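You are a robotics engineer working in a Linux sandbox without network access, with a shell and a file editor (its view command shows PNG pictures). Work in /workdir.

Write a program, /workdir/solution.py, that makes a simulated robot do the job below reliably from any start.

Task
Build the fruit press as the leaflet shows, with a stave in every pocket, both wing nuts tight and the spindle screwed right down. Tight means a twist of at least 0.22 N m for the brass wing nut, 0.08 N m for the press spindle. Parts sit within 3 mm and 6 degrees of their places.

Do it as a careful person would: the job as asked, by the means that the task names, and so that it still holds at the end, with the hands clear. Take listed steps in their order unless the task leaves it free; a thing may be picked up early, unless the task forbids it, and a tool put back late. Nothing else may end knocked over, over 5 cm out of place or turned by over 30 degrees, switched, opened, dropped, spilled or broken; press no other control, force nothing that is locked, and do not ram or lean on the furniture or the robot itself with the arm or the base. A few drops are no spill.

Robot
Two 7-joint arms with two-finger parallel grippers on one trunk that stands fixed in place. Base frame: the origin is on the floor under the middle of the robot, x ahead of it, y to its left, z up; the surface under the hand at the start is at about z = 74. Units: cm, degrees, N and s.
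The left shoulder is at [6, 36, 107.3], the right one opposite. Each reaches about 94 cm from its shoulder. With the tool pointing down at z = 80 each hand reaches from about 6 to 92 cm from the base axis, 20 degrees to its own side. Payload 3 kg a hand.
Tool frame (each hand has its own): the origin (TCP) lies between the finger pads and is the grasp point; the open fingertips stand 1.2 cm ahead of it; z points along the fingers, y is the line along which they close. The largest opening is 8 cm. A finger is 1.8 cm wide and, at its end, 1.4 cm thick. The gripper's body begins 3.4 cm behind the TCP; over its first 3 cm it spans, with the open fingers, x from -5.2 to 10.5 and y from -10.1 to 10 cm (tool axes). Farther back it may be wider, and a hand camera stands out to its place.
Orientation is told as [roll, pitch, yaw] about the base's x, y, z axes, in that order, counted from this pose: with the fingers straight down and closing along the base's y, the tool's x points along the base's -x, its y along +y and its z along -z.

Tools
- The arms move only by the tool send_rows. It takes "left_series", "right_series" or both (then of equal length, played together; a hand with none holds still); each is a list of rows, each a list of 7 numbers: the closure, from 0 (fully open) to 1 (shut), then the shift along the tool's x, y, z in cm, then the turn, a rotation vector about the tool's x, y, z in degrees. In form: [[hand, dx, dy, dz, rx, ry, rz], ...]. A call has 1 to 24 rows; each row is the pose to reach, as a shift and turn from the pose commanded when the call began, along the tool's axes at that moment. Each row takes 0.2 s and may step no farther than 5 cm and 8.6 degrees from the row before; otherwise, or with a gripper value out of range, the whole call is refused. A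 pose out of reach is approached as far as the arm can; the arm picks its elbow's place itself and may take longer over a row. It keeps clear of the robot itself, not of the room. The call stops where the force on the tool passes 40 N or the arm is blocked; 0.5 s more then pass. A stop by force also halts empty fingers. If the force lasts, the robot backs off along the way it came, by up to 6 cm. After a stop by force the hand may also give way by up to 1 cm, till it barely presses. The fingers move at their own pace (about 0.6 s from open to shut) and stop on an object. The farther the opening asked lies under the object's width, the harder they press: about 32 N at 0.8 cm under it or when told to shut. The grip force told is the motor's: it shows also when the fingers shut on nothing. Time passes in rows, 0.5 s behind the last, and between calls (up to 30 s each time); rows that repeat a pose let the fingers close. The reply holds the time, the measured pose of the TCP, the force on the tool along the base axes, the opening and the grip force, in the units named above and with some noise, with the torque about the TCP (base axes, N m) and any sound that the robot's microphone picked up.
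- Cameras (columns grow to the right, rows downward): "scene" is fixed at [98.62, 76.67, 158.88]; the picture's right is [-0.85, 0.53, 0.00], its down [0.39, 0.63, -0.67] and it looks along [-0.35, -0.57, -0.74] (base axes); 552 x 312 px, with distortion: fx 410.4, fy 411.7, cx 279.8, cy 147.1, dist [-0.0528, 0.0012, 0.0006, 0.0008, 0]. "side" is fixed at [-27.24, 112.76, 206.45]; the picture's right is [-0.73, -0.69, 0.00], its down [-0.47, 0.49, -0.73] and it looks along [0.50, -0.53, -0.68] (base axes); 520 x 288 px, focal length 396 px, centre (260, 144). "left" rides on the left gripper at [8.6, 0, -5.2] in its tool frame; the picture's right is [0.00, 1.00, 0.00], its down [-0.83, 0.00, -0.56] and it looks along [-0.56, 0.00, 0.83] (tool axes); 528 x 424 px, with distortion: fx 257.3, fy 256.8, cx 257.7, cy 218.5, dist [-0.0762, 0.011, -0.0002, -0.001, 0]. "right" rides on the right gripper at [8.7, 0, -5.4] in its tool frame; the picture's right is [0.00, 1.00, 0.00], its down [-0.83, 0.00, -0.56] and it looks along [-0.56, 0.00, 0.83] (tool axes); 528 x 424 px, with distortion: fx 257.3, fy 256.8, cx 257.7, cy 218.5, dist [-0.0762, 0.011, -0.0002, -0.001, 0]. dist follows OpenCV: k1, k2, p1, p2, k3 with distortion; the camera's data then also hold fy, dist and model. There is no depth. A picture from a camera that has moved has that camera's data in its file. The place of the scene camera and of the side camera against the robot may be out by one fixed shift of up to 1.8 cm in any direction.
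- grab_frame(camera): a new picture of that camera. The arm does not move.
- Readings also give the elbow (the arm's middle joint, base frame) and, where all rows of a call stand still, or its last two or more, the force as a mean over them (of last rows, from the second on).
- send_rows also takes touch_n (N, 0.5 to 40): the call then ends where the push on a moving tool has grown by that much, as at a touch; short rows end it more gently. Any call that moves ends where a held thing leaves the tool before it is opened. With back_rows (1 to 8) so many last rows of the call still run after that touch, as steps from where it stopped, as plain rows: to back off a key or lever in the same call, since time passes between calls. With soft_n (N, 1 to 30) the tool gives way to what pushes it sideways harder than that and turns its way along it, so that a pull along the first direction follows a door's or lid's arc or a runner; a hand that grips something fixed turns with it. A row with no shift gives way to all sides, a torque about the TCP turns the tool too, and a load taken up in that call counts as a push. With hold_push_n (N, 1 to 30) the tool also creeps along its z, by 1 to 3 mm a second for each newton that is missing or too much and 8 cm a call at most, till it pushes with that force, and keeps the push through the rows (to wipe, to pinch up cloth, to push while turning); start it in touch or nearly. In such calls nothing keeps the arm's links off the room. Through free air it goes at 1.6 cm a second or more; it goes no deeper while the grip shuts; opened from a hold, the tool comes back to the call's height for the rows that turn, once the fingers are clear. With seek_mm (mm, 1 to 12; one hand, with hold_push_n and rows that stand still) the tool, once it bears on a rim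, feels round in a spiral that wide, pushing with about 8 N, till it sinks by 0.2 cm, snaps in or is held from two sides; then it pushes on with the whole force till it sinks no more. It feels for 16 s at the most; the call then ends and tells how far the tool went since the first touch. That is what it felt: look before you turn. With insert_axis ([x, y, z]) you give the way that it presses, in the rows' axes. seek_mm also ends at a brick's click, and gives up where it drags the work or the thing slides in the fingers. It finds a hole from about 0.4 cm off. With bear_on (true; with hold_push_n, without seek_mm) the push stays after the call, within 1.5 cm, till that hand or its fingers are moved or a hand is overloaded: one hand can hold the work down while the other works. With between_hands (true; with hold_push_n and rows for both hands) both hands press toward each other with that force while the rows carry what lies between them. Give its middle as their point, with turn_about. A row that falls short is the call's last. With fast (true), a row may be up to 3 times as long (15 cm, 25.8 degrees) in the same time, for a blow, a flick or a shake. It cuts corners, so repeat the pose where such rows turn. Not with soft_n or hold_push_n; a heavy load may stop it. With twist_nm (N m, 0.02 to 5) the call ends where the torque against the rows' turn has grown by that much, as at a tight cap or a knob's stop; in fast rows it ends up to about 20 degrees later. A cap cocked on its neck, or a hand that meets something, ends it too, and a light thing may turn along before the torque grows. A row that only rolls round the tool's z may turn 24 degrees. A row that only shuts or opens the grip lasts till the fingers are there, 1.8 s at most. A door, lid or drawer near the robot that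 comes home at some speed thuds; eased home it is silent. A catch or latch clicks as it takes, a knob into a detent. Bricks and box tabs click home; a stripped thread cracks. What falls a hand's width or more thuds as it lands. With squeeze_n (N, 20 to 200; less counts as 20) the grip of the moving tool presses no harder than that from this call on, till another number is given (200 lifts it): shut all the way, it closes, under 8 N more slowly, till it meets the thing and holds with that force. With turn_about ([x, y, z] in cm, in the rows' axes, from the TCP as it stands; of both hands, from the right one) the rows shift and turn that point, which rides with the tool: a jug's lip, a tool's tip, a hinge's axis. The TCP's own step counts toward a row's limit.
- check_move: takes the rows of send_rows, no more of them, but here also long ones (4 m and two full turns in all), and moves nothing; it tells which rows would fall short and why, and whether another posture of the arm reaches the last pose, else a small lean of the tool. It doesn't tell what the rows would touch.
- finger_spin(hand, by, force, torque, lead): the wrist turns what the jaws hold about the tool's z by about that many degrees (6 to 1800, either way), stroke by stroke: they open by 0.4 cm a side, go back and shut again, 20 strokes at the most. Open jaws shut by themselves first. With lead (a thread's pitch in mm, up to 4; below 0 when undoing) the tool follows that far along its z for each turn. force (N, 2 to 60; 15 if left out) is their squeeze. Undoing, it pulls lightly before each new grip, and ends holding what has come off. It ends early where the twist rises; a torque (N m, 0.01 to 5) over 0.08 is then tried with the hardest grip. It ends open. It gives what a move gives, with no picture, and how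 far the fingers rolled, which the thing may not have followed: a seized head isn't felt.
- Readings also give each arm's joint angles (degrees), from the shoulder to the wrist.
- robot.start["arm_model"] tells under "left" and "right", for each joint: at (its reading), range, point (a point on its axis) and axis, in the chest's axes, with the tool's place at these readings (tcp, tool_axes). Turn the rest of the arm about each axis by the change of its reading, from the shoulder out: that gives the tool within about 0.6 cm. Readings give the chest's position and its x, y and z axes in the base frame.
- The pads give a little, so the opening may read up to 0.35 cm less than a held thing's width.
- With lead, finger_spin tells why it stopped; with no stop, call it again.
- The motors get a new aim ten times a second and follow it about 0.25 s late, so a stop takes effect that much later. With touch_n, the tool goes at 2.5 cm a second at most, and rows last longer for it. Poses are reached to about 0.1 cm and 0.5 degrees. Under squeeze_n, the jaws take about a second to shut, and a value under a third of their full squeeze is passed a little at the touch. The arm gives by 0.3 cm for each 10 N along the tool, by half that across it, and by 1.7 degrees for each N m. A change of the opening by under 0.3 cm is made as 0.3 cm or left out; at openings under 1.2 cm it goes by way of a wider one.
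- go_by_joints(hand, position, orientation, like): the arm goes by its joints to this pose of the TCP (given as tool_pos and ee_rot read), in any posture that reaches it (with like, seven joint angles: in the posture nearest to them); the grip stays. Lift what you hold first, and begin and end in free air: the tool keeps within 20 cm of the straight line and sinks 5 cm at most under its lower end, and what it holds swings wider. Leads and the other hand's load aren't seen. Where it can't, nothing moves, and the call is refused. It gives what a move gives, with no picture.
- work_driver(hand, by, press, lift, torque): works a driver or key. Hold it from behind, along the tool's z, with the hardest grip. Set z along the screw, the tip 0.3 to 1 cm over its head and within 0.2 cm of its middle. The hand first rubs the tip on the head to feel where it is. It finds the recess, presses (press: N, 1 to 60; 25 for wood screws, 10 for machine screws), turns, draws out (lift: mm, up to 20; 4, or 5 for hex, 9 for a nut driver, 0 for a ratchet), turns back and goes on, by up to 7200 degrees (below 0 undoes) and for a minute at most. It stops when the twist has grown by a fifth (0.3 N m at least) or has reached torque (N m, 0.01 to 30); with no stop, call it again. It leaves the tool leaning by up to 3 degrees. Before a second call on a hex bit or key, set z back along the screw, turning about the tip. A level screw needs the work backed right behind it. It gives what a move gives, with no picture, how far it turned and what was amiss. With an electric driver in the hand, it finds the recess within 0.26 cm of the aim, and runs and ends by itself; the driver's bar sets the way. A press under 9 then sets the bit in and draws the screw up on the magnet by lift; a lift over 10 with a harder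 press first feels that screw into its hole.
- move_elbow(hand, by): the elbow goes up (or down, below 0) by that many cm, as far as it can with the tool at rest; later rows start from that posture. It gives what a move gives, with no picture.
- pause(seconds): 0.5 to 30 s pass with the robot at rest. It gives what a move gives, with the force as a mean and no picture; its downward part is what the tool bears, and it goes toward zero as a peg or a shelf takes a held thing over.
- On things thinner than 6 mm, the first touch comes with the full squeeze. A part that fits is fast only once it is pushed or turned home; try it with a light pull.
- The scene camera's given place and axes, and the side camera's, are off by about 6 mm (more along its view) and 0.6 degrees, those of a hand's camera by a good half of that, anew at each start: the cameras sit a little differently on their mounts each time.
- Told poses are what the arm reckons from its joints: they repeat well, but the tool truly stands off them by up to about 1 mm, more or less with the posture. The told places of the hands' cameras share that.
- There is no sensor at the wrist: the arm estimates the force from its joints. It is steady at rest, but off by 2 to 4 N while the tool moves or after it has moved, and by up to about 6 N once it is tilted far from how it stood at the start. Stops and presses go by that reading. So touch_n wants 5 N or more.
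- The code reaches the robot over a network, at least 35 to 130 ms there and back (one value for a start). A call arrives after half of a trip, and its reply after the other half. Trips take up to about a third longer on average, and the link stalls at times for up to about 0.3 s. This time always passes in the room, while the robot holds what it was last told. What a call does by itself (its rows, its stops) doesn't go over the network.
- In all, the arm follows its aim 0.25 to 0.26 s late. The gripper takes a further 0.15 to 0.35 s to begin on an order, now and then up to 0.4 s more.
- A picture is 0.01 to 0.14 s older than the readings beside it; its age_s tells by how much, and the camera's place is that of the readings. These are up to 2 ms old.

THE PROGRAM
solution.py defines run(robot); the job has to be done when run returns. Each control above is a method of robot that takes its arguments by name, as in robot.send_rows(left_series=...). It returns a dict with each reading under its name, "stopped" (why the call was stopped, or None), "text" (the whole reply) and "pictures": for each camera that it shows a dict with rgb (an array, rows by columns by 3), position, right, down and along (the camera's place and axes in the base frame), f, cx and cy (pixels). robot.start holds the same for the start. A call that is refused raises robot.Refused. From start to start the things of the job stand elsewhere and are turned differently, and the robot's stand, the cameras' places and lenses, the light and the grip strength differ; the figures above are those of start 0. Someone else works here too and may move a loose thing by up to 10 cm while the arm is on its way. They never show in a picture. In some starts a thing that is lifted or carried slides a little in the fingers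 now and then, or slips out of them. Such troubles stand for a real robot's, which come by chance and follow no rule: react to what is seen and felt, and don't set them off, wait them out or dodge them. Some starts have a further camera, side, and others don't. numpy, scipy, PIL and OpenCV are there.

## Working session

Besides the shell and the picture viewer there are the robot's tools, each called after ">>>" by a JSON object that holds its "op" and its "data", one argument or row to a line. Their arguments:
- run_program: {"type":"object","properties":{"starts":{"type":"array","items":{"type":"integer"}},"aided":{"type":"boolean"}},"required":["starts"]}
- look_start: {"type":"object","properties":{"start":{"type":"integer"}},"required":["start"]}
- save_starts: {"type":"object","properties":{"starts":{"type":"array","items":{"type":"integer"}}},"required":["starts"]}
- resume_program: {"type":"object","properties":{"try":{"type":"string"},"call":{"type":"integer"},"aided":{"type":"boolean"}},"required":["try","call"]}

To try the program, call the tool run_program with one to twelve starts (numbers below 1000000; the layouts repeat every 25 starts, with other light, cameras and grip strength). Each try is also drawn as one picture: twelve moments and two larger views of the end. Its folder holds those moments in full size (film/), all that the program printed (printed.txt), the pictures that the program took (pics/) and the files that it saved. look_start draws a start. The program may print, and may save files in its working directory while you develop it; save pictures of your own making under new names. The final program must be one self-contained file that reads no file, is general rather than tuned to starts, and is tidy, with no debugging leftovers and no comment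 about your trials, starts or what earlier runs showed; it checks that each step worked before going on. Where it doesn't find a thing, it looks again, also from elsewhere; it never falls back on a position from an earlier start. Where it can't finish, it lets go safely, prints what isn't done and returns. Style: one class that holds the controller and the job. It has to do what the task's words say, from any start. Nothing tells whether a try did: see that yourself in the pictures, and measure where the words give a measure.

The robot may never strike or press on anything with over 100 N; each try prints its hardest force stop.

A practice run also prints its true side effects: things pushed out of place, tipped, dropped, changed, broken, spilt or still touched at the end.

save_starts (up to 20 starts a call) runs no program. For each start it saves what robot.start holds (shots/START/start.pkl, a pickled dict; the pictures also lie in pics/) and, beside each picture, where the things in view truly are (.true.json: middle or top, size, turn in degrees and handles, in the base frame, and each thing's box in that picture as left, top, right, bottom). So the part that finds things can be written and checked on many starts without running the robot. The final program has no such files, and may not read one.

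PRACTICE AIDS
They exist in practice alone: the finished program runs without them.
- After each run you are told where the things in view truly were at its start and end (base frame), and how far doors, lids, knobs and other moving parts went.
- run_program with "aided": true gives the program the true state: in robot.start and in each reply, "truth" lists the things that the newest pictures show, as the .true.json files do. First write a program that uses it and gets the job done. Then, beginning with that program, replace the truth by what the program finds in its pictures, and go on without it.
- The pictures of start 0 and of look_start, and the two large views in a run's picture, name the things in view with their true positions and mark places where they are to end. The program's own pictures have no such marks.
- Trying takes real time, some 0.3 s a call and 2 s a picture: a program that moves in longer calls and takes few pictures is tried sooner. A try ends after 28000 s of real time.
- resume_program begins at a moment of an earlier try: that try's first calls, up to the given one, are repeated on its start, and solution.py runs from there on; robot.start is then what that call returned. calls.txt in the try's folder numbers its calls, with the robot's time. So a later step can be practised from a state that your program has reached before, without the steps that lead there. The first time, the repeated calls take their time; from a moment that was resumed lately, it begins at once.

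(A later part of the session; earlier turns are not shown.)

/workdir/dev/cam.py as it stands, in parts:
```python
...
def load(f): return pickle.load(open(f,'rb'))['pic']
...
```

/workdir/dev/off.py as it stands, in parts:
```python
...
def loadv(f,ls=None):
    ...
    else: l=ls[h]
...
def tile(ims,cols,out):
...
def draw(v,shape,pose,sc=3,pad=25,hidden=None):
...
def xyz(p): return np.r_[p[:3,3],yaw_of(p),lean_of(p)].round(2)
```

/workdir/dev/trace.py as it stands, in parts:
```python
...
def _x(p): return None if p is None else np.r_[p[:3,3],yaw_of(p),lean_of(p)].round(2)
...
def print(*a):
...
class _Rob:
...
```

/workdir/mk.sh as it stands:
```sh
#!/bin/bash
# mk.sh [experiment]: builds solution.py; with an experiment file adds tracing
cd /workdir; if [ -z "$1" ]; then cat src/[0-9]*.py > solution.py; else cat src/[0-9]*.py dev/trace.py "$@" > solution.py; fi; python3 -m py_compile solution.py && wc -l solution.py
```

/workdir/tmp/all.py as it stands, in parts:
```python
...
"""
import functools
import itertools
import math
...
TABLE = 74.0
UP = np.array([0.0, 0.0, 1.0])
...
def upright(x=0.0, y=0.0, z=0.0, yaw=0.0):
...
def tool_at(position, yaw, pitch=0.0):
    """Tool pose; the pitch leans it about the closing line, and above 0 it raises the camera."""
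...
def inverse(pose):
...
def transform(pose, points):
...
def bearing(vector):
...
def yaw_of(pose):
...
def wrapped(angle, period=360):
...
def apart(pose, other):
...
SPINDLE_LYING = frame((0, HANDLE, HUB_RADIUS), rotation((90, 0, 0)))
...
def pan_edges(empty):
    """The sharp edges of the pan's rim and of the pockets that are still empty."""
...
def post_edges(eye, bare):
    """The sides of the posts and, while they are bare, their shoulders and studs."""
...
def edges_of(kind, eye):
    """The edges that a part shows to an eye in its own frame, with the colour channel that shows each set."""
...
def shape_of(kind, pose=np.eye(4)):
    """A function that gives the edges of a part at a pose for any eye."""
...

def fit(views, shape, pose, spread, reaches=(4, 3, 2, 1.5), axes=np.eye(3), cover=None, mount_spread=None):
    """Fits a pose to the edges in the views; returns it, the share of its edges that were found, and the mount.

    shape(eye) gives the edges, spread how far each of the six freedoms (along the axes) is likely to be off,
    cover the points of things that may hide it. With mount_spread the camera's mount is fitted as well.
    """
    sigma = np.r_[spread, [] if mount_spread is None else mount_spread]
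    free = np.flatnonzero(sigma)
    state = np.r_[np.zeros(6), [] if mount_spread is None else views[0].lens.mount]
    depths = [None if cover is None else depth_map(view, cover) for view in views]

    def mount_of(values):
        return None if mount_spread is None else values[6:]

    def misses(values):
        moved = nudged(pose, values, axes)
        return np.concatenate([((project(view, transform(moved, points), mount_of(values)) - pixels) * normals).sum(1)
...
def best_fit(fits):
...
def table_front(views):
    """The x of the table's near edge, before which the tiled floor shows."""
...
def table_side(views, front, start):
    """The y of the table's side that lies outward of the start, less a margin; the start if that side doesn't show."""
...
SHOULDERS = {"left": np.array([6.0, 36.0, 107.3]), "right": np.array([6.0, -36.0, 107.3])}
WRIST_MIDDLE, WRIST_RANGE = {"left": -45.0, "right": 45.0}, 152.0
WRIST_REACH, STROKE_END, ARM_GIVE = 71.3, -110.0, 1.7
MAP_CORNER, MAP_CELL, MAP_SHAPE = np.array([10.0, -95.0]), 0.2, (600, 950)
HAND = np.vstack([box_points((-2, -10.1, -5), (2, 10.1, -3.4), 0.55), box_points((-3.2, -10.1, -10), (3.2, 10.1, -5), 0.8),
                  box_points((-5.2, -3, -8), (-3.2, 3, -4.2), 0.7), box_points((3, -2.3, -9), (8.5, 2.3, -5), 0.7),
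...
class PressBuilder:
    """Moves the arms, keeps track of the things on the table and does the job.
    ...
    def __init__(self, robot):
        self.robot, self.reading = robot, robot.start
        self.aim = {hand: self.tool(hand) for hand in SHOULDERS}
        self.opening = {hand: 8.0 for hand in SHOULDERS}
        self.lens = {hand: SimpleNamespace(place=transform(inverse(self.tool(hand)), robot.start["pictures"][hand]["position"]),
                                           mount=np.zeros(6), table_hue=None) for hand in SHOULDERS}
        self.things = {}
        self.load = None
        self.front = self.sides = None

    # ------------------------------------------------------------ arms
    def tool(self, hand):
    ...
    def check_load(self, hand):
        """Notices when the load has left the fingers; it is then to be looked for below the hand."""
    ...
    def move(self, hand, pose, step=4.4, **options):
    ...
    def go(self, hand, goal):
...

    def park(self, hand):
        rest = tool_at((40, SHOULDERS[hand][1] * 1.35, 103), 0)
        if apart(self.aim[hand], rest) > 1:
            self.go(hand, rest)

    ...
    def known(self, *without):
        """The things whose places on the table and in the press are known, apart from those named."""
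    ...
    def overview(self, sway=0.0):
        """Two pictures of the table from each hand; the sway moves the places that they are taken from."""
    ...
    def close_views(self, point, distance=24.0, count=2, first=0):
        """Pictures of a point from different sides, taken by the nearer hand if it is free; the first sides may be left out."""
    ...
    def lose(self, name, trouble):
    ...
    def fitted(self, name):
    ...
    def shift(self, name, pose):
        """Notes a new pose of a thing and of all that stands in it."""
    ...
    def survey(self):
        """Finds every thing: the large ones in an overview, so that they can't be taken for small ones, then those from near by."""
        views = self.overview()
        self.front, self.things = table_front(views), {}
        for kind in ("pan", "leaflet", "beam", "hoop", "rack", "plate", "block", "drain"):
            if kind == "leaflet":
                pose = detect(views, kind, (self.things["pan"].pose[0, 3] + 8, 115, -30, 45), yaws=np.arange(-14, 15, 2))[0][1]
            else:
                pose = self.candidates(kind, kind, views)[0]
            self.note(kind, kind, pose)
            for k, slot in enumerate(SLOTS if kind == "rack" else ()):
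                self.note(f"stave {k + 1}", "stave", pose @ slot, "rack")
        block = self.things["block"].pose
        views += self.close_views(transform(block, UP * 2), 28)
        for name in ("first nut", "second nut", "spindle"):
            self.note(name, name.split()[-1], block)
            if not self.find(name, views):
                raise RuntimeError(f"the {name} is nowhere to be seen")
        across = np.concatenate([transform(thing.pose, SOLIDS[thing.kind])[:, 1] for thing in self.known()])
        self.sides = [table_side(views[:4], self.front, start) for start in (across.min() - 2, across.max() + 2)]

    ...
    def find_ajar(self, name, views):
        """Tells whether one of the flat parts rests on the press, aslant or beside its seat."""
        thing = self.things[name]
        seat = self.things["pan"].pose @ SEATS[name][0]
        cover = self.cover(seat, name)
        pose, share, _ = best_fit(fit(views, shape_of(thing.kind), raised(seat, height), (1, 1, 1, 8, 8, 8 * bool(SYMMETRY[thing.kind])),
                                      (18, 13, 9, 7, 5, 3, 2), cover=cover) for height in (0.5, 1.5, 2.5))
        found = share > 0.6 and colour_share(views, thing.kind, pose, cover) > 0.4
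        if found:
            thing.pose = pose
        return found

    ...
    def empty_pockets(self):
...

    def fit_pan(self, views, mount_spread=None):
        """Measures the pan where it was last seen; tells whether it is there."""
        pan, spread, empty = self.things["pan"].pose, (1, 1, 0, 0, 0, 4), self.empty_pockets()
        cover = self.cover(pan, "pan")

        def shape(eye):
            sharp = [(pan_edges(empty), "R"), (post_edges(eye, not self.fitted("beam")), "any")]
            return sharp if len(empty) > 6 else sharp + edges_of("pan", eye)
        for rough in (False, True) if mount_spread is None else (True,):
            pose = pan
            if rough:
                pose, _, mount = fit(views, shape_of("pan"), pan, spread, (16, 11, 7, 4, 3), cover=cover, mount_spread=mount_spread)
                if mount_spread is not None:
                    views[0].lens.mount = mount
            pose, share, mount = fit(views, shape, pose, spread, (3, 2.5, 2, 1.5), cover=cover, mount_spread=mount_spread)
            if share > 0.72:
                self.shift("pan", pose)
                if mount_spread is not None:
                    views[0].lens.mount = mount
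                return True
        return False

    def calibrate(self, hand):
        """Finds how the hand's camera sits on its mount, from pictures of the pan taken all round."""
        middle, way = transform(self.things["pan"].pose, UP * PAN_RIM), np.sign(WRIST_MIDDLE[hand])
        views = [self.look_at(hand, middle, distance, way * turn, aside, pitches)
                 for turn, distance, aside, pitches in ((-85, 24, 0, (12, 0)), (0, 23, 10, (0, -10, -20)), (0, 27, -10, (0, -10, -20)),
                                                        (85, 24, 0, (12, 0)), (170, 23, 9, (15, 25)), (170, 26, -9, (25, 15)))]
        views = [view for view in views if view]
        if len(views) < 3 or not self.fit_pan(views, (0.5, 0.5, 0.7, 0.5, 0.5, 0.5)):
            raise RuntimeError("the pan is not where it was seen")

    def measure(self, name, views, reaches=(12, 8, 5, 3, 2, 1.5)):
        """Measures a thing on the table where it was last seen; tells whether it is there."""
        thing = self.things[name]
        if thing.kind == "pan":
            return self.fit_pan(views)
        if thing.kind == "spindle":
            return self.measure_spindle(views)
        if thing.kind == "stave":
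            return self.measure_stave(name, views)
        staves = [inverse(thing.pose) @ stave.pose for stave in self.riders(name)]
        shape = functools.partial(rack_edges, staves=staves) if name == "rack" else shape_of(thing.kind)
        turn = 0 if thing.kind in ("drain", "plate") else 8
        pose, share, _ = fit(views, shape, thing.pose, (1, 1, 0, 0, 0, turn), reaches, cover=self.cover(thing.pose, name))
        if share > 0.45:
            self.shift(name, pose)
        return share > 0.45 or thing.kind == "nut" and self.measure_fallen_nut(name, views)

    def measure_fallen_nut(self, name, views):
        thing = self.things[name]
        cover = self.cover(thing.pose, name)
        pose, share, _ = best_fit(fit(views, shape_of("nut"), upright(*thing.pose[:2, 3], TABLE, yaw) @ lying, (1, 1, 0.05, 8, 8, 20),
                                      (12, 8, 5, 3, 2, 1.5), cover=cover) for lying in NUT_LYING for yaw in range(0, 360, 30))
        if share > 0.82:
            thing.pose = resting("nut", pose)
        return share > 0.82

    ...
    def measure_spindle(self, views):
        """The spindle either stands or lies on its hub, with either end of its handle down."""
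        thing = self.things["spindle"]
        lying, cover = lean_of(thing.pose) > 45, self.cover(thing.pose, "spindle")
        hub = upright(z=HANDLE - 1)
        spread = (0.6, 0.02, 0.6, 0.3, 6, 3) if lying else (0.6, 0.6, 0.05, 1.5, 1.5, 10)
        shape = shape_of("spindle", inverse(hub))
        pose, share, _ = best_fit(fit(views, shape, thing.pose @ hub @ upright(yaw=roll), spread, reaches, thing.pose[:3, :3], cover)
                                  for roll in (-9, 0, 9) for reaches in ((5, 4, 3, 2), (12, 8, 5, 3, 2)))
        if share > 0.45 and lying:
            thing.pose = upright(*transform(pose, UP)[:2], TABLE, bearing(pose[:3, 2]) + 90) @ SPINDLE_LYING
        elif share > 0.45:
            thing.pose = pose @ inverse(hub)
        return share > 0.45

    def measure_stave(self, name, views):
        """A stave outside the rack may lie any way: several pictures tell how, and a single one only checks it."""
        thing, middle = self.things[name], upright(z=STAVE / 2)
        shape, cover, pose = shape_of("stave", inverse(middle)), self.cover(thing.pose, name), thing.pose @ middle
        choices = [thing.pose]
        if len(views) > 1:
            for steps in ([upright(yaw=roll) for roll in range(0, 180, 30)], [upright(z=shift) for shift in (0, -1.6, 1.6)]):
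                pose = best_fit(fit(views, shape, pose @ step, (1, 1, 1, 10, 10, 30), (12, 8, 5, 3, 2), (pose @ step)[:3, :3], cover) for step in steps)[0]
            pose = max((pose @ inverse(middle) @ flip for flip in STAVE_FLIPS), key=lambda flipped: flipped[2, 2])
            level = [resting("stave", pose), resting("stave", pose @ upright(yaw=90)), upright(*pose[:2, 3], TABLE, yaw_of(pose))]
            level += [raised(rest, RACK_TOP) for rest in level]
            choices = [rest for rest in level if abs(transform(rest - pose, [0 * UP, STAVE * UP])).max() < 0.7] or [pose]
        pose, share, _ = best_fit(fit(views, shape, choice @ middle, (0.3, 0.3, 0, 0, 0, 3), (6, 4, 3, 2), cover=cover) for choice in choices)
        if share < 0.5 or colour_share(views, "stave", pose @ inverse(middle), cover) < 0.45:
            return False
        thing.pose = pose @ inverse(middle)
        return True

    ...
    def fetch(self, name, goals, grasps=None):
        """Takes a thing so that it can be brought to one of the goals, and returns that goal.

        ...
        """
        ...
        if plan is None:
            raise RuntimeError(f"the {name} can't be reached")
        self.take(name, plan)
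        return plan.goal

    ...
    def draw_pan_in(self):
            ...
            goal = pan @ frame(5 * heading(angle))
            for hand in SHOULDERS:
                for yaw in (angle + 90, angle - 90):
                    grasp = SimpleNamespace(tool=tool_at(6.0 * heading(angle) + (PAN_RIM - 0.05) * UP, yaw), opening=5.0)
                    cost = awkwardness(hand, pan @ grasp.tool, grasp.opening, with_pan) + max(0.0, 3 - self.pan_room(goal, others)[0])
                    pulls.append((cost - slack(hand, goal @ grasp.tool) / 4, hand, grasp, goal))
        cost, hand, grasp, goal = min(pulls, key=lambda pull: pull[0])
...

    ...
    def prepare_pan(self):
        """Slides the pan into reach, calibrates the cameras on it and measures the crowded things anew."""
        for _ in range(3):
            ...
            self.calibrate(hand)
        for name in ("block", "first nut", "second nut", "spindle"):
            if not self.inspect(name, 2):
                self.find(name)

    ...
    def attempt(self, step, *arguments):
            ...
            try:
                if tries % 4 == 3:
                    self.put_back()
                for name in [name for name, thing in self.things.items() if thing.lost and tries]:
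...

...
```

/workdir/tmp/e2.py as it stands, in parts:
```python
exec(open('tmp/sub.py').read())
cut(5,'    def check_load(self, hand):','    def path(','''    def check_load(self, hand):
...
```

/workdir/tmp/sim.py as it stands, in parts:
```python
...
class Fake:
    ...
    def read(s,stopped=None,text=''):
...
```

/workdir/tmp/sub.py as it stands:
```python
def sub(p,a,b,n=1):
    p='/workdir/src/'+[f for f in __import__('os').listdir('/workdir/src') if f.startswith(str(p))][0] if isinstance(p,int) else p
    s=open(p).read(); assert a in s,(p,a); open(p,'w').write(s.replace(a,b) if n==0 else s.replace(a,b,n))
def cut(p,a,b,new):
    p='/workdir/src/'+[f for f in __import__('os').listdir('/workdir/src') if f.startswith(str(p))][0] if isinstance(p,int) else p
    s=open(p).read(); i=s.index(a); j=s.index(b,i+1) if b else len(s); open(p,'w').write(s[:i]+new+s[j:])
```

```bash
cd /workdir; python3 - <<'EOF'
exec(open('/workdir/dev/off.py').read())
ims=[]
for f,n in (('35/v087','hoop'),('30/v083','hoop'),('36/v091','plate'),('30/v043','rack'),('32/v014','pan'),('32/v025','pan')):
    v=loadv(f'runs/042_start{f}*'); t=v.d['things'][n]
    tr=[x for x in v.d['truth'] or [] if n in x['name'] and 'drain' not in x['name']]
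    print(f,xyz(t.pose),[(x['centre'],x['yaw']) for x in tr],v.lens.mount)
    ims.append(cv2.resize(draw(v,shape_of(n),t.pose,sc=2,pad=900)[::-1,::-1],(600,480)))
tile(ims,3,'tmp/a.png')
EOF
sed -n 11,24p runs/042_start25/log.txt | cut -c1-250; sed -n 36,42p runs/042_start25/calls.txt | cut -c1-200
```

```text
35/v087 [ 85.   -23.25  74.     0.     0.  ] [([84.8, -23.9, 74.8], -89.0)] [-0.302 -0.29   0.676 -0.175 -0.221  0.703]
30/v083 [ 63.25 -14.    74.     0.     0.  ] [([63.1, -14.5, 74.8], 92.0)] [-0.008 -0.342 -0.257  0.01  -0.573  0.278]
36/v091 [90.5  59.75 74.    0.    0.  ] [([91.5, 60.5, 76.7], 133.0)] [-0.081  0.225 -0.477 -0.487  0.289 -0.166]
30/v043 [  50.   37.   74. -248.    0.] [] [-0.008 -0.342 -0.257  0.01  -0.573  0.278]
32/v014 [  62.14   11.49   74.   -204.47    0.  ] [([62.1, 10.3, 81.7], -25.0)] [ 0.011  0.019 -0.108 -0.612  0.244  0.162]
32/v025 [  61.81   12.     74.   -205.2     0.  ] [([62.1, 10.3, 81.7], -25.0)] [-0.085  0.117 -0.588  0.247  1.423  0.972]
===== prepare_pan () c 30 t 46.7 v 9
     v10 fit share 0.94 moved [0.31 0.32 0.  ] [ 0.    0.   -0.92] [-0.04 -0.05  0.36 -0.43 -0.09 -0.06]
     v10 fit share 0.97 moved [-0.02  0.1   0.  ] [ 0.    0.   -0.28] [-0.01 -0.01  0.18 -0.33  0.   -0.  ]
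    pan True [67.79 13.42 74.    6.8   0.  ]
    lower left -0.02 err [-0.03 -0.02] [ 0.22 -0.05 -0.1 ] c38 t61.7 l [ 67.76  13.4   78.63 -38.3    0.22] F[-1.8, -0.1, -0.5] M[-0.13, -0.36, 0.09] gap 3.18
      !! 39 send_rows ['stopped in row 1 (left hand): the force on the tool passed its limit at 40 N (the readings are from after the stop); the commanded pose is now the measured one']
     v13 fit share 0.94 moved [0.31 0.16 0.  ] [0.   0.   0.45] 
    pan True [ 57.56  13.07  74.   -23.55   0.  ]
     v14 fit share 0.99 moved [0.01 0.09 0.  ] [0.  0.  0.3] [-0.   -0.02  0.24 -0.06  0.03  0.02]
     v14 fit share 0.98 moved [-0.   -0.05  0.  ] [ 0.    0.   -0.22] [ 0.   -0.02  0.15 -0.33 -0.02 -0.02]
    pan True [ 57.57  13.1   74.   -23.47   0.  ]
    lower left -0.07 err [-0.   -0.01] [-0.04  0.09 -0.03] c59 t94.7 l [ 57.57  13.09  78.58 -68.5    0.1 ] F[0.1, 0.1, -1.8] M[-0.04, -0.3, 0.15] gap 3.22
     v17 fit share 0.86 moved [ 0.09 -0.02  0.  ] [ 0.   0.  -1.3] 
    pan True [ 57.34  13.09  74.   -33.3    0.  ]
36 58.6 s send_rows
37 59.8 s send_rows
38 61.7 s send_rows
39 62.8 s send_rows
40 63.8 s send_rows
41 67.3 s send_rows
42 68.3 s send_rows
```

View /workdir/tmp/a.png

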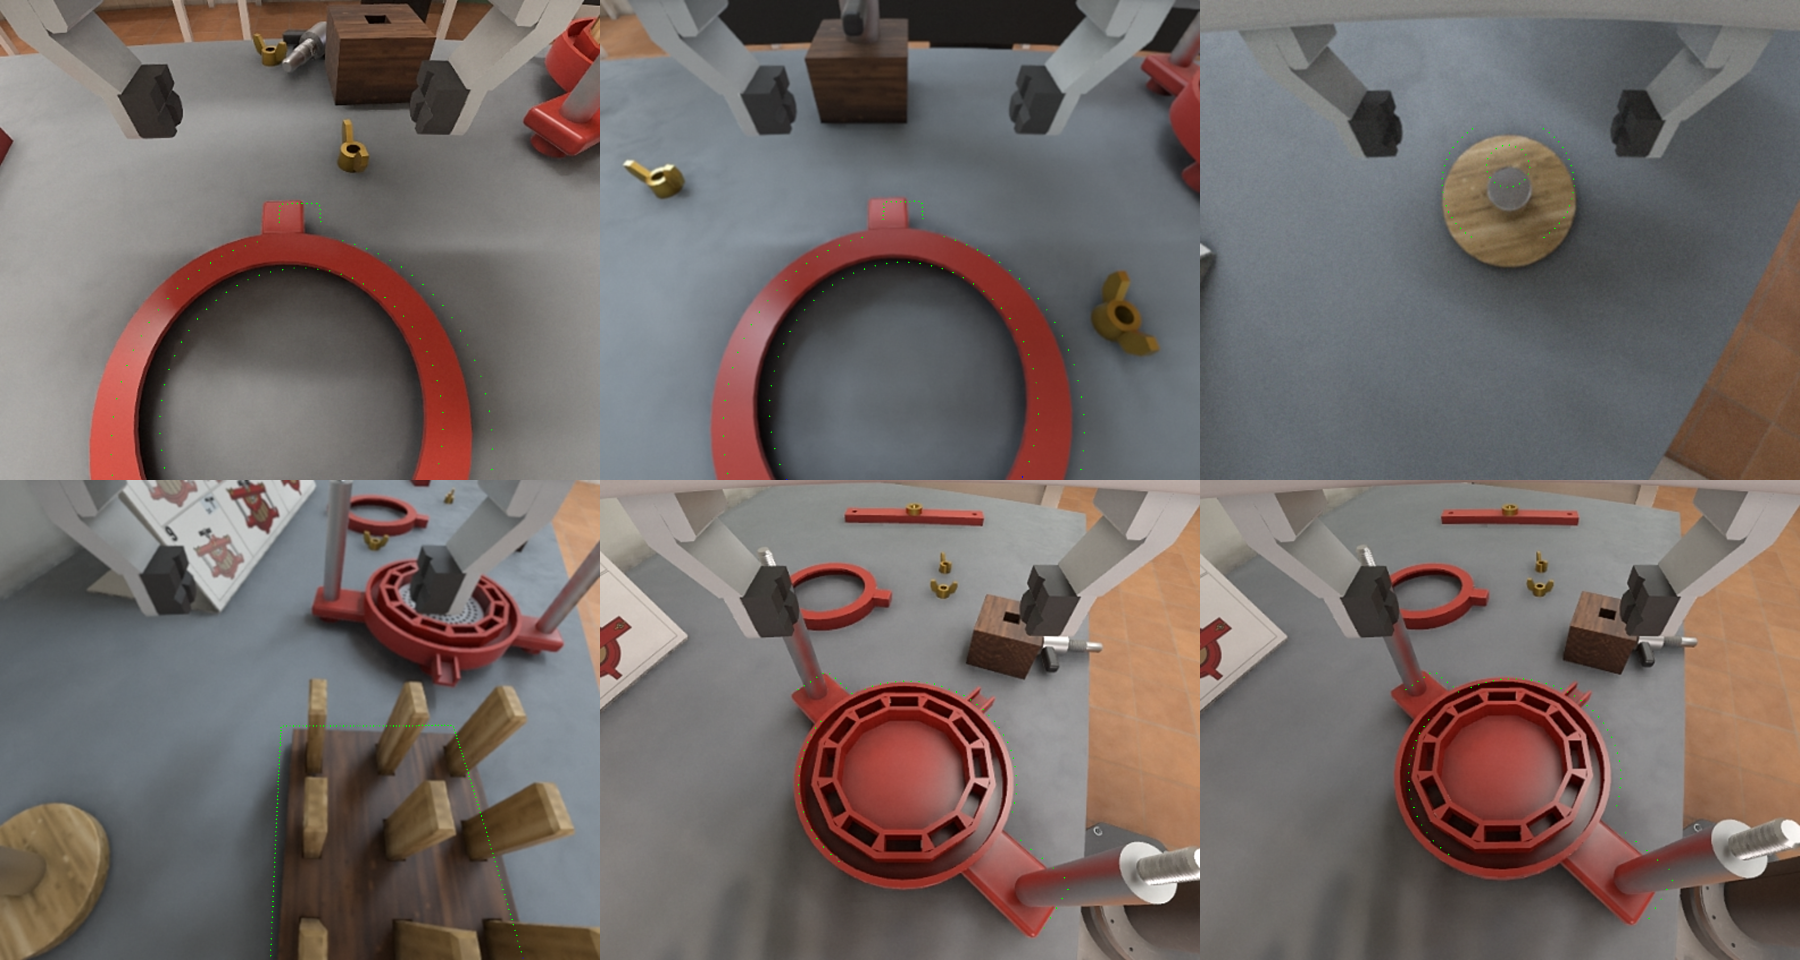

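```bash
cd /workdir; cat > dev/x9.py <<'EOF'
def run(robot):
    b=PressBuilder(_Rob(robot)); P=_bi.print
    def J(h,w): P(w,h,b.reading['clock'],b.reading[h+'_joint angles'],_x(b.tool(h)),b.reading['stopped'],[l[:160] for l in b.reading['text'].split('\n') if not l.startswith(('left_','right_','clock','chest','left joints','right joints','stops so'))])
    for h in SHOULDERS: b.park(h); J(h,'parked')
    for h in SHOULDERS:
        y=SHOULDERS[h][1]*1.35
        for like in ([-150,-50,135,130,40,55,-50],[-20,-27,0,150,0,55,-20],[140,40,-140,140,-30,55,0],[-20,-27,0,150,0,55,-20],[-100,-60,100,140,60,70,0],[-20,-27,0,150,0,55,-20]):
            try:
                b.reading=b.robot.go_by_joints(hand=h,position=[40,y,103],orientation=[0,0,0],like=like); J(h,str(like))
                b.aim[h]=tool_at((40,y,103),0)
                b.move(h,tool_at((70,y*.8,103),30)); J(h,'   out'); b.move(h,tool_at((40,y,103),0)); J(h,'   back')
            except robot.Refused as e: P('refused',e)
EOF
./mk.sh dev/x9.py
```

```text
1891 solution.py
```

>>> {"op": "run_program", "data": {
  "starts": [5],
  "aided": true
}}

```text
start 5: the program ran to its end; ended at 110 s after 38 calls; force stops 0; side effects: none; picture: runs/043_start5/film.png
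truly, at the start (base frame, cm): press pan middle [50.7, 12.7, 81.7], turned -170.0 degrees; drain plate middle [68.1, 31.5, 75.3], turned 149.0 degrees; beech stave middle [41.9, 43.2, 79.0], turned -70.0 degrees; beech stave middle [43.8, 38.1, 79.0], turned -70.0 degrees; beech stave middle [45.6, 33.0, 79.0], turned -70.0 degrees; beech stave middle [47.4, 27.9, 79.0], turned -70.0 degrees; beech stave middle [46.6, 44.9, 79.0], turned -70.0 degrees; beech stave middle [48.5, 39.8, 79.0], turned -70.0 degrees; beech stave middle [50.3, 34.7, 79.0], turned -70.0 degrees; beech stave middle [52.1, 29.6, 79.0], turned -70.0 degrees; beech stave middle [51.3, 46.6, 79.0], turned -70.0 degrees; beech stave middle [53.2, 41.5, 79.0], turned -70.0 degrees; beech stave middle [55.0, 36.4, 79.0], turned -70.0 degrees; beech stave middle [56.8, 31.3, 79.0], turned -70.0 degrees; red hoop middle [63.1, -14.5, 74.8], turned 92.0 degrees; pressure plate middle [70.5, 45.4, 76.7], turned 161.0 degrees
truly, at the end (base frame, cm): press pan middle [50.7, 12.7, 81.7], turned -170.0 degrees; drain plate middle [68.1, 31.5, 75.3], turned 149.0 degrees; beech stave middle [41.9, 43.2, 79.0], turned -70.0 degrees; beech stave middle [43.8, 38.1, 79.0], turned -70.0 degrees; beech stave middle [45.6, 33.0, 79.0], turned -70.0 degrees; beech stave middle [47.4, 27.9, 79.0], turned -70.0 degrees; beech stave middle [46.6, 44.9, 79.0], turned -70.0 degrees; beech stave middle [48.5, 39.8, 79.0], turned -70.0 degrees; beech stave middle [50.3, 34.7, 79.0], turned -70.0 degrees; beech stave middle [52.1, 29.6, 79.0], turned -70.0 degrees; beech stave middle [51.3, 46.6, 79.0], turned -70.0 degrees; beech stave middle [53.2, 41.5, 79.0], turned -70.0 degrees; beech stave middle [55.0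, 36.4, 79.0], turned -70.0 degrees; beech stave middle [56.8, 31.3, 79.0], turned -70.0 degrees; red hoop middle [63.1, -14.5, 74.8], turned 92.0 degrees; pressure plate middle [70.5, 45.4, 76.7], turned 161.0 degrees
 0.     0.14] None []
[-20, -27, 0, 150, 0, 55, -20] left 52.6 [-24.0, -30.5, 3.6, 155.1, 2.2, 55.2, -22.0] [ 39.99  48.62 102.98   0.1    0.14] None []
   out left 54.8 [-15.8, 18.7, 14.9, 100.2, -5.5, 61.8, 30.9] [ 70.08  38.87 103.07  30.     0.1 ] None []
   back left 57.7 [-24.6, -30.2, 4.2, 154.9, 2.6, 55.3, -22.4] [ 40.04  48.58 102.89   0.     0.1 ] None []
[-150, -50, 135, 130, 40, 55, -50] right 61.2 [-96.8, -77.4, 62.7, 148.9, 60.3, 92.5, -69.7] [ 40.03 -48.59 102.99   0.1    0.1 ] None []
   out right 63.4 [-121.9, -68.3, 86.0, 95.4, 68.0, 91.7, -68.4] [ 70.03 -38.88 103.07  30.     0.  ] None []
   back right 65.6 [-96.6, -76.8, 62.5, 149.1, 60.0, 92.1, -69.3] [ 39.97 -48.62 102.99  -0.1    0.28] None []
[-20, -27, 0, 150, 0, 55, -20] right 68.4 [-24.3, -30.3, 3.8, 155.0, 2.7, 55.3, -22.6] [ 40.   -48.63 102.98   0.     0.32] None []
   out right 70.6 [-13.2, 18.7, 12.0, 100.0, -4.4, 62.2, -29.8] [ 70.1  -38.88 103.01  30.     0.41] None []
   back right 72.8 [-24.0, -30.9, 3.6, 155.7, 2.7, 54.6, -22.3] [ 39.9  -48.5  102.82  -0.1    0.61] None []
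[140, 40, -140, 140, -30, 55, 0] right 78.8 [137.4, 32.7, -157.9, 154.7, 13.9, 56.6, -31.3] [ 39.97 -48.6  103.03  -0.2    0.22] None []
   out right 81.0 [133.9, -26.4, -129.4, 99.7, -22.5, 64.6, -18.3] [ 70.02 -38.91 102.98  29.8    0.14] None []
   back right 83.2 [122.8, 37.0, -144.1, 154.1, 24.5, 59.6, -40.3] [ 40.02 -48.6  102.98   0.1    0.36] None []
[-20, -27, 0, 150, 0, 55, -20] right 88.7 [-23.9, -30.3, 3.6, 154.9, 2.3, 55.5, -22.0] [ 39.99 -48.54 102.99  -0.1    0.14] None []
   out right 90.8 [-12.7, 18.5, 11.4, 100.1, -4.4, 62.0, -29.8] [ 70.04 -38.86 103.03  30.     0.32] None []
   back right 93.0 [-24.0, -30.5, 3.6, 155.3, 2.5, 55.1, -22.2] [ 39.94 -48.53 102.89  -0.2    0.28] None []
[-100, -60, 100, 140, 60, 70, 0] right 95.2 [-73.5, -46.6, 50.2, 152.5, 37.5, 66.8, -50.9] [ 39.97 -48.61 102.99   0.1    0.1 ] None []
   out right 98.1 [-129.1, -34.3, 115.2, 99.2, 33.1, 68.1, -53.0] [ 69.95 -39.   103.    30.     0.3 ] None []
   back right 101.1 [-71.7, -45.2, 48.7, 152.6, 36.0, 65.9, -49.6] [ 40.04 -48.55 103.07   0.1    0.32] None []
[-20, -27, 0, 150, 0, 55, -20] right 104.0 [-24.4, -30.3, 3.9, 154.8, 2.6, 55.6, -22.4] [ 40.04 -48.61 103.03  -0.1    0.2 ] None []
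   out right 106.9 [-13.3, 18.3, 11.9, 100.4, -4.2, 61.9, -29.8] [ 69.97 -38.96 103.11  29.9    0.14] None []
   back right 109.8 [-24.0, -30.1, 3.7, 154.9, 2.3, 55.3, -22.1] [ 40.07 -48.55 102.88  -0.     0.14] None []
```

```bash
cd /workdir; cat > tmp/e.py <<'EOF'
exec(open('tmp/sub.py').read())
sub(1,'import functools\n','import contextlib\nimport functools\n')
sub(4,'WRIST_REACH, STROKE_END, ARM_GIVE = 71.3, -110.0, 1.7\n','WRIST_REACH, STROKE_END, ARM_GIVE = 71.3, -110.0, 1.7\nELBOW_UP = [-20, -27, 0, 150, 0, 55, -20]\n')
cut(5,'    def park(self, hand):',None,'''    def swivel(self, hand):
        """How far the upper arm has rolled; as that grows, the shoulder runs out of range."""
        return abs(self.reading[hand + "_joint angles"][2])

    def park(self, hand):
        """Takes a hand out of the way, and there brings its elbow back up."""
        rest = tool_at((40, SHOULDERS[hand][1] * 1.35, 103), 0)
        if apart(self.aim[hand], rest) > 1:
            self.go(hand, rest)
        if self.swivel(hand) > 25:
            with contextlib.suppress(self.robot.Refused):
                self.reading = self.robot.go_by_joints(hand=hand, position=rest[:3, 3].tolist(), orientation=[0, 0, 0], like=ELBOW_UP)
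                self.aim[hand] = self.tool(hand) if self.reading["stopped"] else rest
                self.check_load(hand)

''')
sub(5,'        self.front = self.sides = None\n','        self.front = self.sides = self.first_views = None\n')
sub(8,'''            try:
                if tries % 4 == 3:''','''            try:
                for hand in SHOULDERS:
                    if self.swivel(hand) > 75:
                        self.park(hand)
                if tries % 4 == 3:''')
sub(6,'''        views = self.overview()
        self.front, self.things = table_front(views), {}''','''        views = self.first_views = self.overview()
        self.front, self.things = table_front(views), {}''')
sub(6,'''        views += self.close_views(transform(block, UP * 2), 28)
''','''        views = views + self.close_views(transform(block, UP * 2), 28)
''')
sub(6,'table_side(views[:4], ','table_side(self.first_views, ')
sub(8,'''        for name in ("block", "first nut", "second nut", "spindle"):
            if not self.inspect''','''        for name in ("beam", "hoop", "rack", "plate", "drain"):
            self.measure(name, self.first_views)
        for name in ("block", "first nut", "second nut", "spindle"):
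            if not self.inspect''')
sub(8,'calibrates the cameras on it and measures the crowded things anew.','calibrates the cameras on it and measures the other things anew.')
sub(6,'def measure(self, name, views, reaches=(12, 8, 5, 3, 2, 1.5)):','def measure(self, name, views):')
sub(6,'''        pose, share, _ = fit(views, shape, thing.pose, (1, 1, 0, 0, 0, turn), reaches, cover=self.cover(thing.pose, name))
''','''        cover = self.cover(thing.pose, name)
        pose, share, _ = best_fit(fit(views, shape, thing.pose, (1, 1, 0, 0, 0, turn), (26, 18, 12, 8, 5, 3, 2, 1.5)[first:], cover=cover)
                                  for first in (4, 2, 0))
''')
cut(6,'    def fit_pan(','    def calibrate(','''    def fit_pan(self, views, mount_spread=None):
        """Measures the pan where it was last seen, and with mount_spread the camera's mount too; tells whether it is there."""
        pan, spread, empty = self.things["pan"].pose, (1, 1, 0, 0, 0, 4), self.empty_pockets()
        cover = self.cover(pan, "pan")

        def shape(eye):
            sharp = [(pan_edges(empty), "R"), (post_edges(eye, not self.fitted("beam")), "any")]
            return sharp if len(empty) > 6 else sharp + edges_of("pan", eye)

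        def fine(pose, _, mount):
            return fit(views, shape, pose, spread, (3, 2.5, 2, 1.5), cover=cover, mount_spread=mount_spread, mount=mount)

        pose, share, mount = fine(pan, 0, None)
        if share < 0.85 or mount_spread:
            rough = [fit(views, shape_of("pan"), pan, spread, (16, 11, 7, 4, 3), cover=cover, mount_spread=loose) for loose in {None, mount_spread}]
            pose, share, mount = best_fit([(pose, share, mount)] + [fine(*start) for start in rough])
        if share > 0.72:
            self.shift("pan", pose)
            if mount_spread:
                views[0].lens.mount = mount
        return share > 0.72

''')
sub(3,'cover=None, mount_spread=None):','cover=None, mount_spread=None, mount=None):')
sub(3,"With mount_spread the camera's mount is fitted as well.","With mount_spread the camera's mount is fitted as well,\n    beginning from the one given or from the one known.")
sub(3,'''    state = np.r_[np.zeros(6), [] if mount_spread is None else views[0].lens.mount]''','''    state = np.r_[np.zeros(6), [] if mount_spread is None else views[0].lens.mount if mount is None else mount]''')
sub(6,'''        cover = self.cover(seat, name)
        pose, share, _ = best_fit(fit(views, shape_of(thing.kind), raised''','''        if apart(seat, thing.pose) > 14:
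            return False
        cover = self.cover(seat, name)
        pose, share, _ = best_fit(fit(views, shape_of(thing.kind), raised''')
sub(7,'''            raise RuntimeError(f"the {name} can't be reached")
        self.take''','''            self.lose(name, f"the {name} can't be reached")
        self.take''')
sub(6,'''(0.6, 0.6, 0.05, 1.5, 1.5, 10)''','''(0.6, 0.6, 0.05, 0, 0, 10)''')
sub(6,'''for roll in (-9, 0, 9) for reaches in ((5, 4, 3, 2), (12, 8, 5, 3, 2)))''','''for roll in (-9, 0, 9) for reaches in ((5, 4, 3, 2), (12, 8, 5, 3, 2), (24, 17, 12, 8, 5, 3, 2)))''')
EOF
python3 tmp/e.py; cat > tmp/u14.py <<'EOF'
exec(open('/workdir/dev/off.py').read())
_f=fit; S=[]
def fit(*a,**k):
    r=_f(*a,**k); S.append(round(r[1],2)); return r
b=PressBuilder.__new__(PressBuilder); b.load=None
for r in sorted(glob.glob('runs/042_start*')):
    st=pickle.load(open(r+'/state_prepare_pan.pkl','rb')); b.things=st['things']
    V=[loadv(f'{r}/v00{k}*',st['lens']) for k in range(1,5)]; T={t['name']:t for v in V for t in v.d['truth']}; o=[]; t0=time.time()
    for n,tn in (('hoop','red hoop'),('plate','pressure plate'),('drain','drain plate'),('beam',0),('rack',0)):
        p0=b.things[n].pose; S.clear(); ok=b.measure(n,V); p=b.things[n].pose
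        if tn in T: c=np.array(T[tn]['centre'][:2]); o.append(f"{n} {max(S)} {np.linalg.norm(p0[:2,3]-c):.1f}>{np.linalg.norm(p[:2,3]-c):.1f}"+(f" y{wrapped(yaw_of(p)-T[tn]['yaw']-90,180):.0f}" if n=='hoop' else ''))
        else: o.append(f"{n} {max(S)} mv {apart(p,p0):.1f}")
    print(r[9:],' | '.join(o),f'{time.time()-t0:.0f}s')
EOF
python3 tmp/u14.py
```

```text
start25 hoop 0.94 0.4>0.0 y0 | plate 0.91 0.5>0.0 | drain 0.89 0.5>0.1 | beam 0.85 mv 0.2 | rack 0.82 mv 0.2 1s
start26 hoop 0.93 0.6>0.2 y0 | plate 0.89 0.7>0.1 | drain 0.88 0.4>0.0 | beam 0.9 mv 0.7 | rack 0.93 mv 0.4 1s
start27 hoop 0.99 0.1>0.0 y0 | plate 0.9 0.4>0.1 | drain 0.96 0.3>0.1 | beam 1.0 mv 0.2 | rack 0.9 mv 0.2 1s
start28 hoop 0.97 0.2>0.1 y-0 | plate 0.87 0.7>0.1 | drain 0.94 0.4>0.1 | beam 0.97 mv 0.2 | rack 0.88 mv 0.4 1s
start29 hoop 0.94 0.6>0.1 y-0 | plate 0.97 0.5>0.1 | drain 0.89 0.3>0.1 | beam 0.99 mv 1.0 | rack 0.86 mv 0.2 1s
start30 hoop 0.98 0.5>0.0 y1 | plate 0.96 0.6>0.0 | drain 0.98 0.6>0.0 | beam 1.0 mv 0.6 | rack 0.88 mv 0.7 1s
start31 hoop 0.95 0.3>0.1 y-0 | plate 0.78 0.8>0.1 | drain 0.93 0.5>0.1 | beam 0.99 mv 0.3 | rack 0.93 mv 0.5 1s
start32 hoop 0.88 0.2>0.0 y-0 | plate 0.89 1.3>0.2 | drain 0.78 0.8>0.0 | beam 0.88 mv 0.4 | rack 0.91 mv 0.8 1s
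start33 hoop 0.95 0.3>0.1 y-0 | plate 0.9 0.4>0.1 | drain 0.93 0.2>0.2 | beam 0.89 mv 0.4 | rack 0.94 mv 0.2 1s
start34 hoop 0.97 0.8>0.1 y-0 | plate 0.9 0.8>0.0 | drain 0.99 0.8>0.1 | beam 0.98 mv 0.6 | rack 0.82 mv 0.9 1s
start35 hoop 0.92 0.7>0.2 y-0 | plate 0.86 0.7>0.4 | drain 0.87 0.3>0.1 | beam 1.0 mv 0.5 | rack 0.9 mv 0.6 1s
start36 hoop 0.98 0.5>0.1 y0 | plate 0.91 1.2>0.2 | drain 0.9 0.8>0.1 | beam 0.98 mv 0.2 | rack 0.93 mv 0.9 1sTraceback (most recent call last):
  File "/workdir/tmp/e.py", line 21, in <module>
    sub(8,'''            try:
    ~~~^^^^^^^^^^^^^^^^^^^^^^
                    if tries % 4 == 3:''','''            try:
                    ^^^^^^^^^^^^^^^^^^^^^^^^^^^^^^^^^^^^^^^^^
    ...<2 lines>...
                            self.park(hand)
                            ^^^^^^^^^^^^^^^
                    if tries % 4 == 3:''')
                    ^^^^^^^^^^^^^^^^^^^^^^
  File "<string>", line 3, in sub
AssertionError: ('/workdir/src/8_job.py', '            try:\n                if tries % 4 == 3:')
```

```bash
cd /workdir; python3 - <<'EOF'
s=open('tmp/e.py').read()
i=s.index("sub(8,'''            try:")
s="exec(open('tmp/sub.py').read())\n"+s[i:].replace("sub(8,'''            try:","sub(9,'''            try:",1)
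exec(s)
EOF
cat > tmp/u15.py <<'EOF'
exec(open('/workdir/dev/off.py').read())
import re,copy
_f=fit; S=[]
def fit(*a,**k):
    r=_f(*a,**k); S.append(round(r[1],2)); return r
b=PressBuilder.__new__(PressBuilder); b.load=None
for f,n in (('35/v087','hoop'),('30/v083','hoop'),('36/v091','plate'),('32/v129','plate'),('30/v043','rack')):
    v=loadv(f'runs/042_start{f}*'); b.things=v.d['things']; S.clear(); ok=b.measure(n,[v])
    print(f,ok,xyz(b.things[n].pose),S,[(x['centre'],x['yaw']) for x in v.d['truth'] or [] if n in x['name'] and 'drain' not in x['name']])
for f in ('32/v014','32/v010','25/v010','25/v014','26/v010','27/v010','29/v010','31/v010','33/v010','36/v010'):
    v=loadv(f'runs/042_start{f}*'); b.things=v.d['things']; S.clear(); p0=b.things['pan'].pose; ok=b.fit_pan([v],(0.3, 0.3, 0.7, 0.3, 0.3, 0.3)); p=b.things['pan'].pose
    print(f,ok,xyz(p0),transform(p,(0,1.3,0))[:2].round(2),round(yaw_of(p),1),S,v.lens.mount,[(x['centre'],x['yaw']) for x in v.d['truth'] or [] if 'pan' in x['name']])
# standing spindles
for r in sorted(glob.glob('runs/042_start*')):
    L=open(r+'/log.txt').read(); m=re.search(r'v(\d+) fit share[^\n]*\n== STATE lay_out',L)
    if not m: continue
    k=int(m.group(1)); V=[loadv(f'{r}/v{j:03d}*') for j in (k-1,k)]; b.things=V[1].d['things']; p0=b.things['spindle'].pose
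    if b.things['spindle'].carrier!='block': continue
    S.clear(); t=copy.deepcopy(b.things); ok=b.measure('spindle',V); o=f"{ok} {(b.things['spindle'].pose-p0)[:3,3].round(2)} {S}"
    b.things=t; S.clear(); b0=t['block'].pose; ok=b.measure('block',V); print(r[9:],o,'| block',ok,(t['block'].pose-b0)[:2,3].round(2),S)
EOF
python3 tmp/u15.py
```

```text
35/v087 True [ 84.78 -23.95  74.     0.8    0.  ] [0.11, 0.47, 0.69] [([84.8, -23.9, 74.8], -89.0)]
30/v083 True [ 62.98 -14.44  74.     2.47   0.  ] [0.56, 0.55, 0.67] [([63.1, -14.5, 74.8], 92.0)]
36/v091 True [91.57 60.46 74.    0.    0.  ] [0.22, 0.17, 0.83] [([91.5, 60.5, 76.7], 133.0)]
32/v129 True [73.   63.54 74.    0.    0.  ] [0.16, 0.18, 0.97] [([73.1, 63.6, 76.7], -73.0)]
30/v043 True [  49.34   37.24   74.   -250.23    0.  ] [0.15, 0.23, 0.89] []
32/v014 True [  62.14   11.49   74.   -204.47    0.  ] [61.81 10.55] -204.6 [0.98, 0.91, 0.8, 0.99, 0.57] [ 0.     0.016 -0.116 -0.651  0.283  0.193] [([62.1, 10.3, 81.7], -25.0)]
32/v010 True [  66.     12.75   74.   -184.      0.  ] [66.31 11.19] -183.4 [0.84, 0.91, 0.96, 0.99, 0.99] [-0.01  -0.009 -0.127 -0.612  0.243  0.163] [([66.7, 11.0, 81.7], -3.0)]
25/v010 True [67.5 13.  74.   8.   0. ] [67.62 14.73] 6.8 [0.21, 0.68, 0.94, 0.97, 0.97] [-0.005 -0.03   0.167 -0.326  0.    -0.002] [([67.7, 14.6, 81.7], -173.0)]
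25/v014 True [ 57.56  13.07  74.   -23.55   0.  ] [58.09 14.28] -23.5 [0.98, 0.94, 0.99, 0.98, 0.98] [-0.002 -0.018  0.158 -0.332 -0.019 -0.011] [([58.1, 14.2, 81.7], 156.0)]
26/v010 True [75. 15. 74. -8.  0.] [75.46 16.23] -7.7 [0.86, 0.91, 0.94, 0.86, 0.86] [ 0.02  -0.023 -0.003 -0.051 -0.059 -0.058] [([76.0, 16.2, 81.7], 172.0)]
27/v010 True [ 72.  14.  74. -76.   0.] [73.98 14.35] -76.4 [0.22, 0.91, 0.91, 1.0, 1.0] [ 0.011 -0.014  0.106 -0.047 -0.222 -0.151] [([73.9, 14.1, 81.7], 104.0)]
29/v010 True [72.  1. 74. 84.  0.] [71.06  1.62] 83.0 [0.24, 0.87, 0.91, 0.99, 0.99] [-0.006  0.026 -0.189  0.01   0.16   0.11 ] [([71.3, 1.3, 81.7], -97.0)]
31/v010 True [72.5  1.5 74.   8.   0. ] [72.7   3.31] 6.8 [0.25, 0.88, 0.94, 1.0, 1.0] [-0.     0.035 -0.243  0.017  0.004  0.002] [([73.1, 3.0, 81.7], -173.0)]
33/v010 True [  79.25   14.25   74.   -188.      0.  ] [79.02 12.72] -186.1 [0.67, 0.93, 0.96, 0.91, 0.9] [-0.026 -0.03   0.336  0.001  0.034  0.038] [([79.1, 12.6, 81.7], -6.0)]
36/v010 True [  78.25   13.25   74.   -176.      0.  ] [79.42 11.22] -177.8 [0.21, 0.58, 0.95, 0.41, 0.99] [ 0.012  0.08  -0.657 -0.359  0.142  0.094] [([79.6, 11.2, 81.7], 3.0)]
start25 True [ 0.21  0.28 -0.03] [0.41, 0.86, 0.86, 0.86, 0.86, 0.86, 0.58, 0.87, 0.87] | block True [0.13 0.18] [0.89, 0.89, 0.72]
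start26 True [-0.08  0.49 -0.06] [0.36, 0.92, 0.92, 0.34, 0.92, 0.92, 0.38, 0.91, 0.92] | block True [0.   0.29] [0.9, 0.9, 0.88]
start27 True [-0.11  0.54 -0.06] [0.43, 0.95, 0.95, 0.39, 0.95, 0.95, 0.48, 0.95, 0.95] | block True [-0.05  0.36] [0.94, 0.94, 0.94]
start28 True [-0.08  0.5  -0.07] [0.31, 0.88, 0.88, 0.46, 0.88, 0.88, 0.42, 0.77, 0.88] | block True [0.02 0.33] [0.69, 0.69, 0.69]
start29 True [ 0.2   0.37 -0.03] [0.38, 0.88, 0.88, 0.87, 0.88, 0.88, 0.47, 0.88, 0.88] | block True [0.28 0.22] [0.9, 0.92, 0.9]
start30 True [ 0.01  0.48 -0.07] [0.47, 0.38, 0.93, 0.44, 0.93, 0.93, 0.4, 0.96, 0.93] | block True [-0.08  0.31] [0.81, 0.8, 0.8]
start32 True [ 0.03  0.46 -0.04] [0.45, 0.94, 0.94, 0.44, 0.94, 0.94, 0.38, 0.91, 0.94] | block True [0.13 0.31] [0.9, 0.94, 0.94]
start33 True [ 0.1   0.46 -0.07] [0.49, 0.93, 0.95, 0.41, 0.95, 0.95, 0.49, 0.87, 0.95] | block True [0.11 0.3 ] [0.78, 0.78, 0.8]
start34 True [-0.22  0.55 -0.06] [0.46, 0.52, 0.86, 0.4, 0.86, 0.86, 0.55, 0.52, 0.86] | block True [-0.31  0.35] [0.55, 0.69, 0.71]
start36 True [-0.44  0.75 -0.03] [0.44, 0.47, 0.88, 0.49, 0.41, 0.88, 0.52, 0.45, 0.89] | block True [-0.53  0.43] [0.42, 0.53, 0.53]
```

```bash
cd /workdir; cat > tmp/e.py <<'EOF'
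exec(open('tmp/sub.py').read())
cut(6,'''        if share > 0.45 and lying:''','''    def measure_stave''','''        if share < (0.45 if lying else 0.6):
            return False
        thing.pose = upright(*transform(pose, UP)[:2], TABLE, bearing(pose[:3, 2]) + 90) @ SPINDLE_LYING if lying else pose @ inverse(hub)
        return True

''')
EOF
python3 tmp/e.py; cat tmp/turns2.py | head -20; python3 tmp/turns2.py 042 | cut -c1-220; ls runs/042_start25/film | head -20; grep -h "shown_at" runs/042_start*/log.txt | awk '{k=$2; s=$(NF-2); c=$NF; if(s>0){ if(!(k in m)||s<m[k])m[k]=s; if(!(k in n)||c<n[k])n[k]=c}} END{for(k in m)print k,m[k],n[k]}'
```

```text
import re,sys,glob
for f in sorted(glob.glob(f'runs/{sys.argv[1]}_start*/log.txt')):
    out=[];cur=None
    for l in open(f):
        if l.startswith('===== fasten'): tot=0;prev=None;defs=[];cur=1
        m=re.match(r' +roll (-?\d+) -> (-?\d+) c\d+ t\S+ \w \[ *(\S+) +(\S+) +(\S+) +(\S+).*M\[.*, (\S+)\] gap (\S+)( STOP)?',l)
        if m and cur:
            a,w,z,yaw,M=int(m[1]),int(m[2]),float(m[5]),float(m[6]),float(m[7]); g=float(m[8])
            if g<3:
                if a==6: aim-=6; d=(yaw-aim+180)%360-180; defs.append(f'{M:.2f}/{d/1.7:.2f}')
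                else: aim=yaw; defs=[]
                tot+=a if (prev is None or a==250) else prev-w
            prev=w
        if l.startswith('The ') and cur and 'place' in l: out.append(f'{tot/360:.2f}t z{z} '+' '.join(defs)); cur=None
    print(f[14:16],' | '.join(out))
25 6.15t z90.22 0.28/0.65 0.48/0.76 | 6.16t z90.22 0.14/0.29 0.30/0.41 0.30/0.47 0.49/0.59 0.52/0.82 | 6.10t z92.17 1.14/0.88
26 6.14t z90.3 0.39/0.24 0.40/0.53 | 5.47t z90.11 0.29/0.29 0.27/0.29 0.47/0.59 | 6.06t z92.11 0.39/0.53
27 6.17t z90.07 0.25/0.29 0.33/0.29 0.38/0.29 0.52/0.47 | 6.15t z90.38 0.27/0.65 | 6.06t z92.06 0.21/0.41
28 6.17t z90.15 0.48/0.41 0.50/0.41 0.58/0.53 | 6.17t z90.19 0.54/0.35 0.61/0.41 | 6.06t z92.13 0.14/0.29
29 6.15t z90.21 0.38/0.47 0.33/0.53 0.55/0.53 0.53/0.59 0.63/0.76 | 5.45t z90.26 0.34/0.47 0.33/0.53 | 6.08t z92.11 0.22/0.18 0.37/0.47
30 5.46t z90.24 0.40/0.12 0.56/0.29 0.73/0.35 0.72/0.47 | 6.13t z90.31 0.56/0.59 | 6.09t z92.05 0.11/0.12 0.26/0.24 0.86/0.82
31 6.15t z90.12 0.22/0.29 0.54/0.53 | 5.47t z90.27 0.23/0.35 0.40/0.53 | 6.05t z92.11 0.23/0.47
32 6.17t z90.21 0.62/0.59 0.59/0.71 | 5.47t z90.23 0.70/0.53 | 6.08t z92.08 0.11/0.18 0.30/0.29 0.44/0.41
33 6.15t z90.21 0.59/0.47 | 6.16t z90.24 0.46/0.53 | 6.04t z92.07 0.25/0.35 0.52/0.71
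34 6.17t z90.2 0.25/0.53 0.51/0.71 | 6.17t z90.21 0.21/0.47 0.33/0.47 0.53/0.59 | 6.08t z92.09 0.17/0.35 0.11/0.24 0.94/1.29
35 
36 6.14t z90.22 0.61/0.59 | 6.14t z90.29 0.36/0.35 0.53/0.65
00_0s.png
01_52s.png
02_90s.png
03_150s.png
04_211s.png
05_332s.png
06_457s.png
07_659s.png
08_771s.png
09_953s.png
10_1116s.png
11_1346s.png
first 0.48 0.56
drain 0.64 0.50
beam 0.78 0.74
plate 0.50 0.47
second 0.52 0.56
hoop 0.63 0.86
stave 0.71 0.44
```

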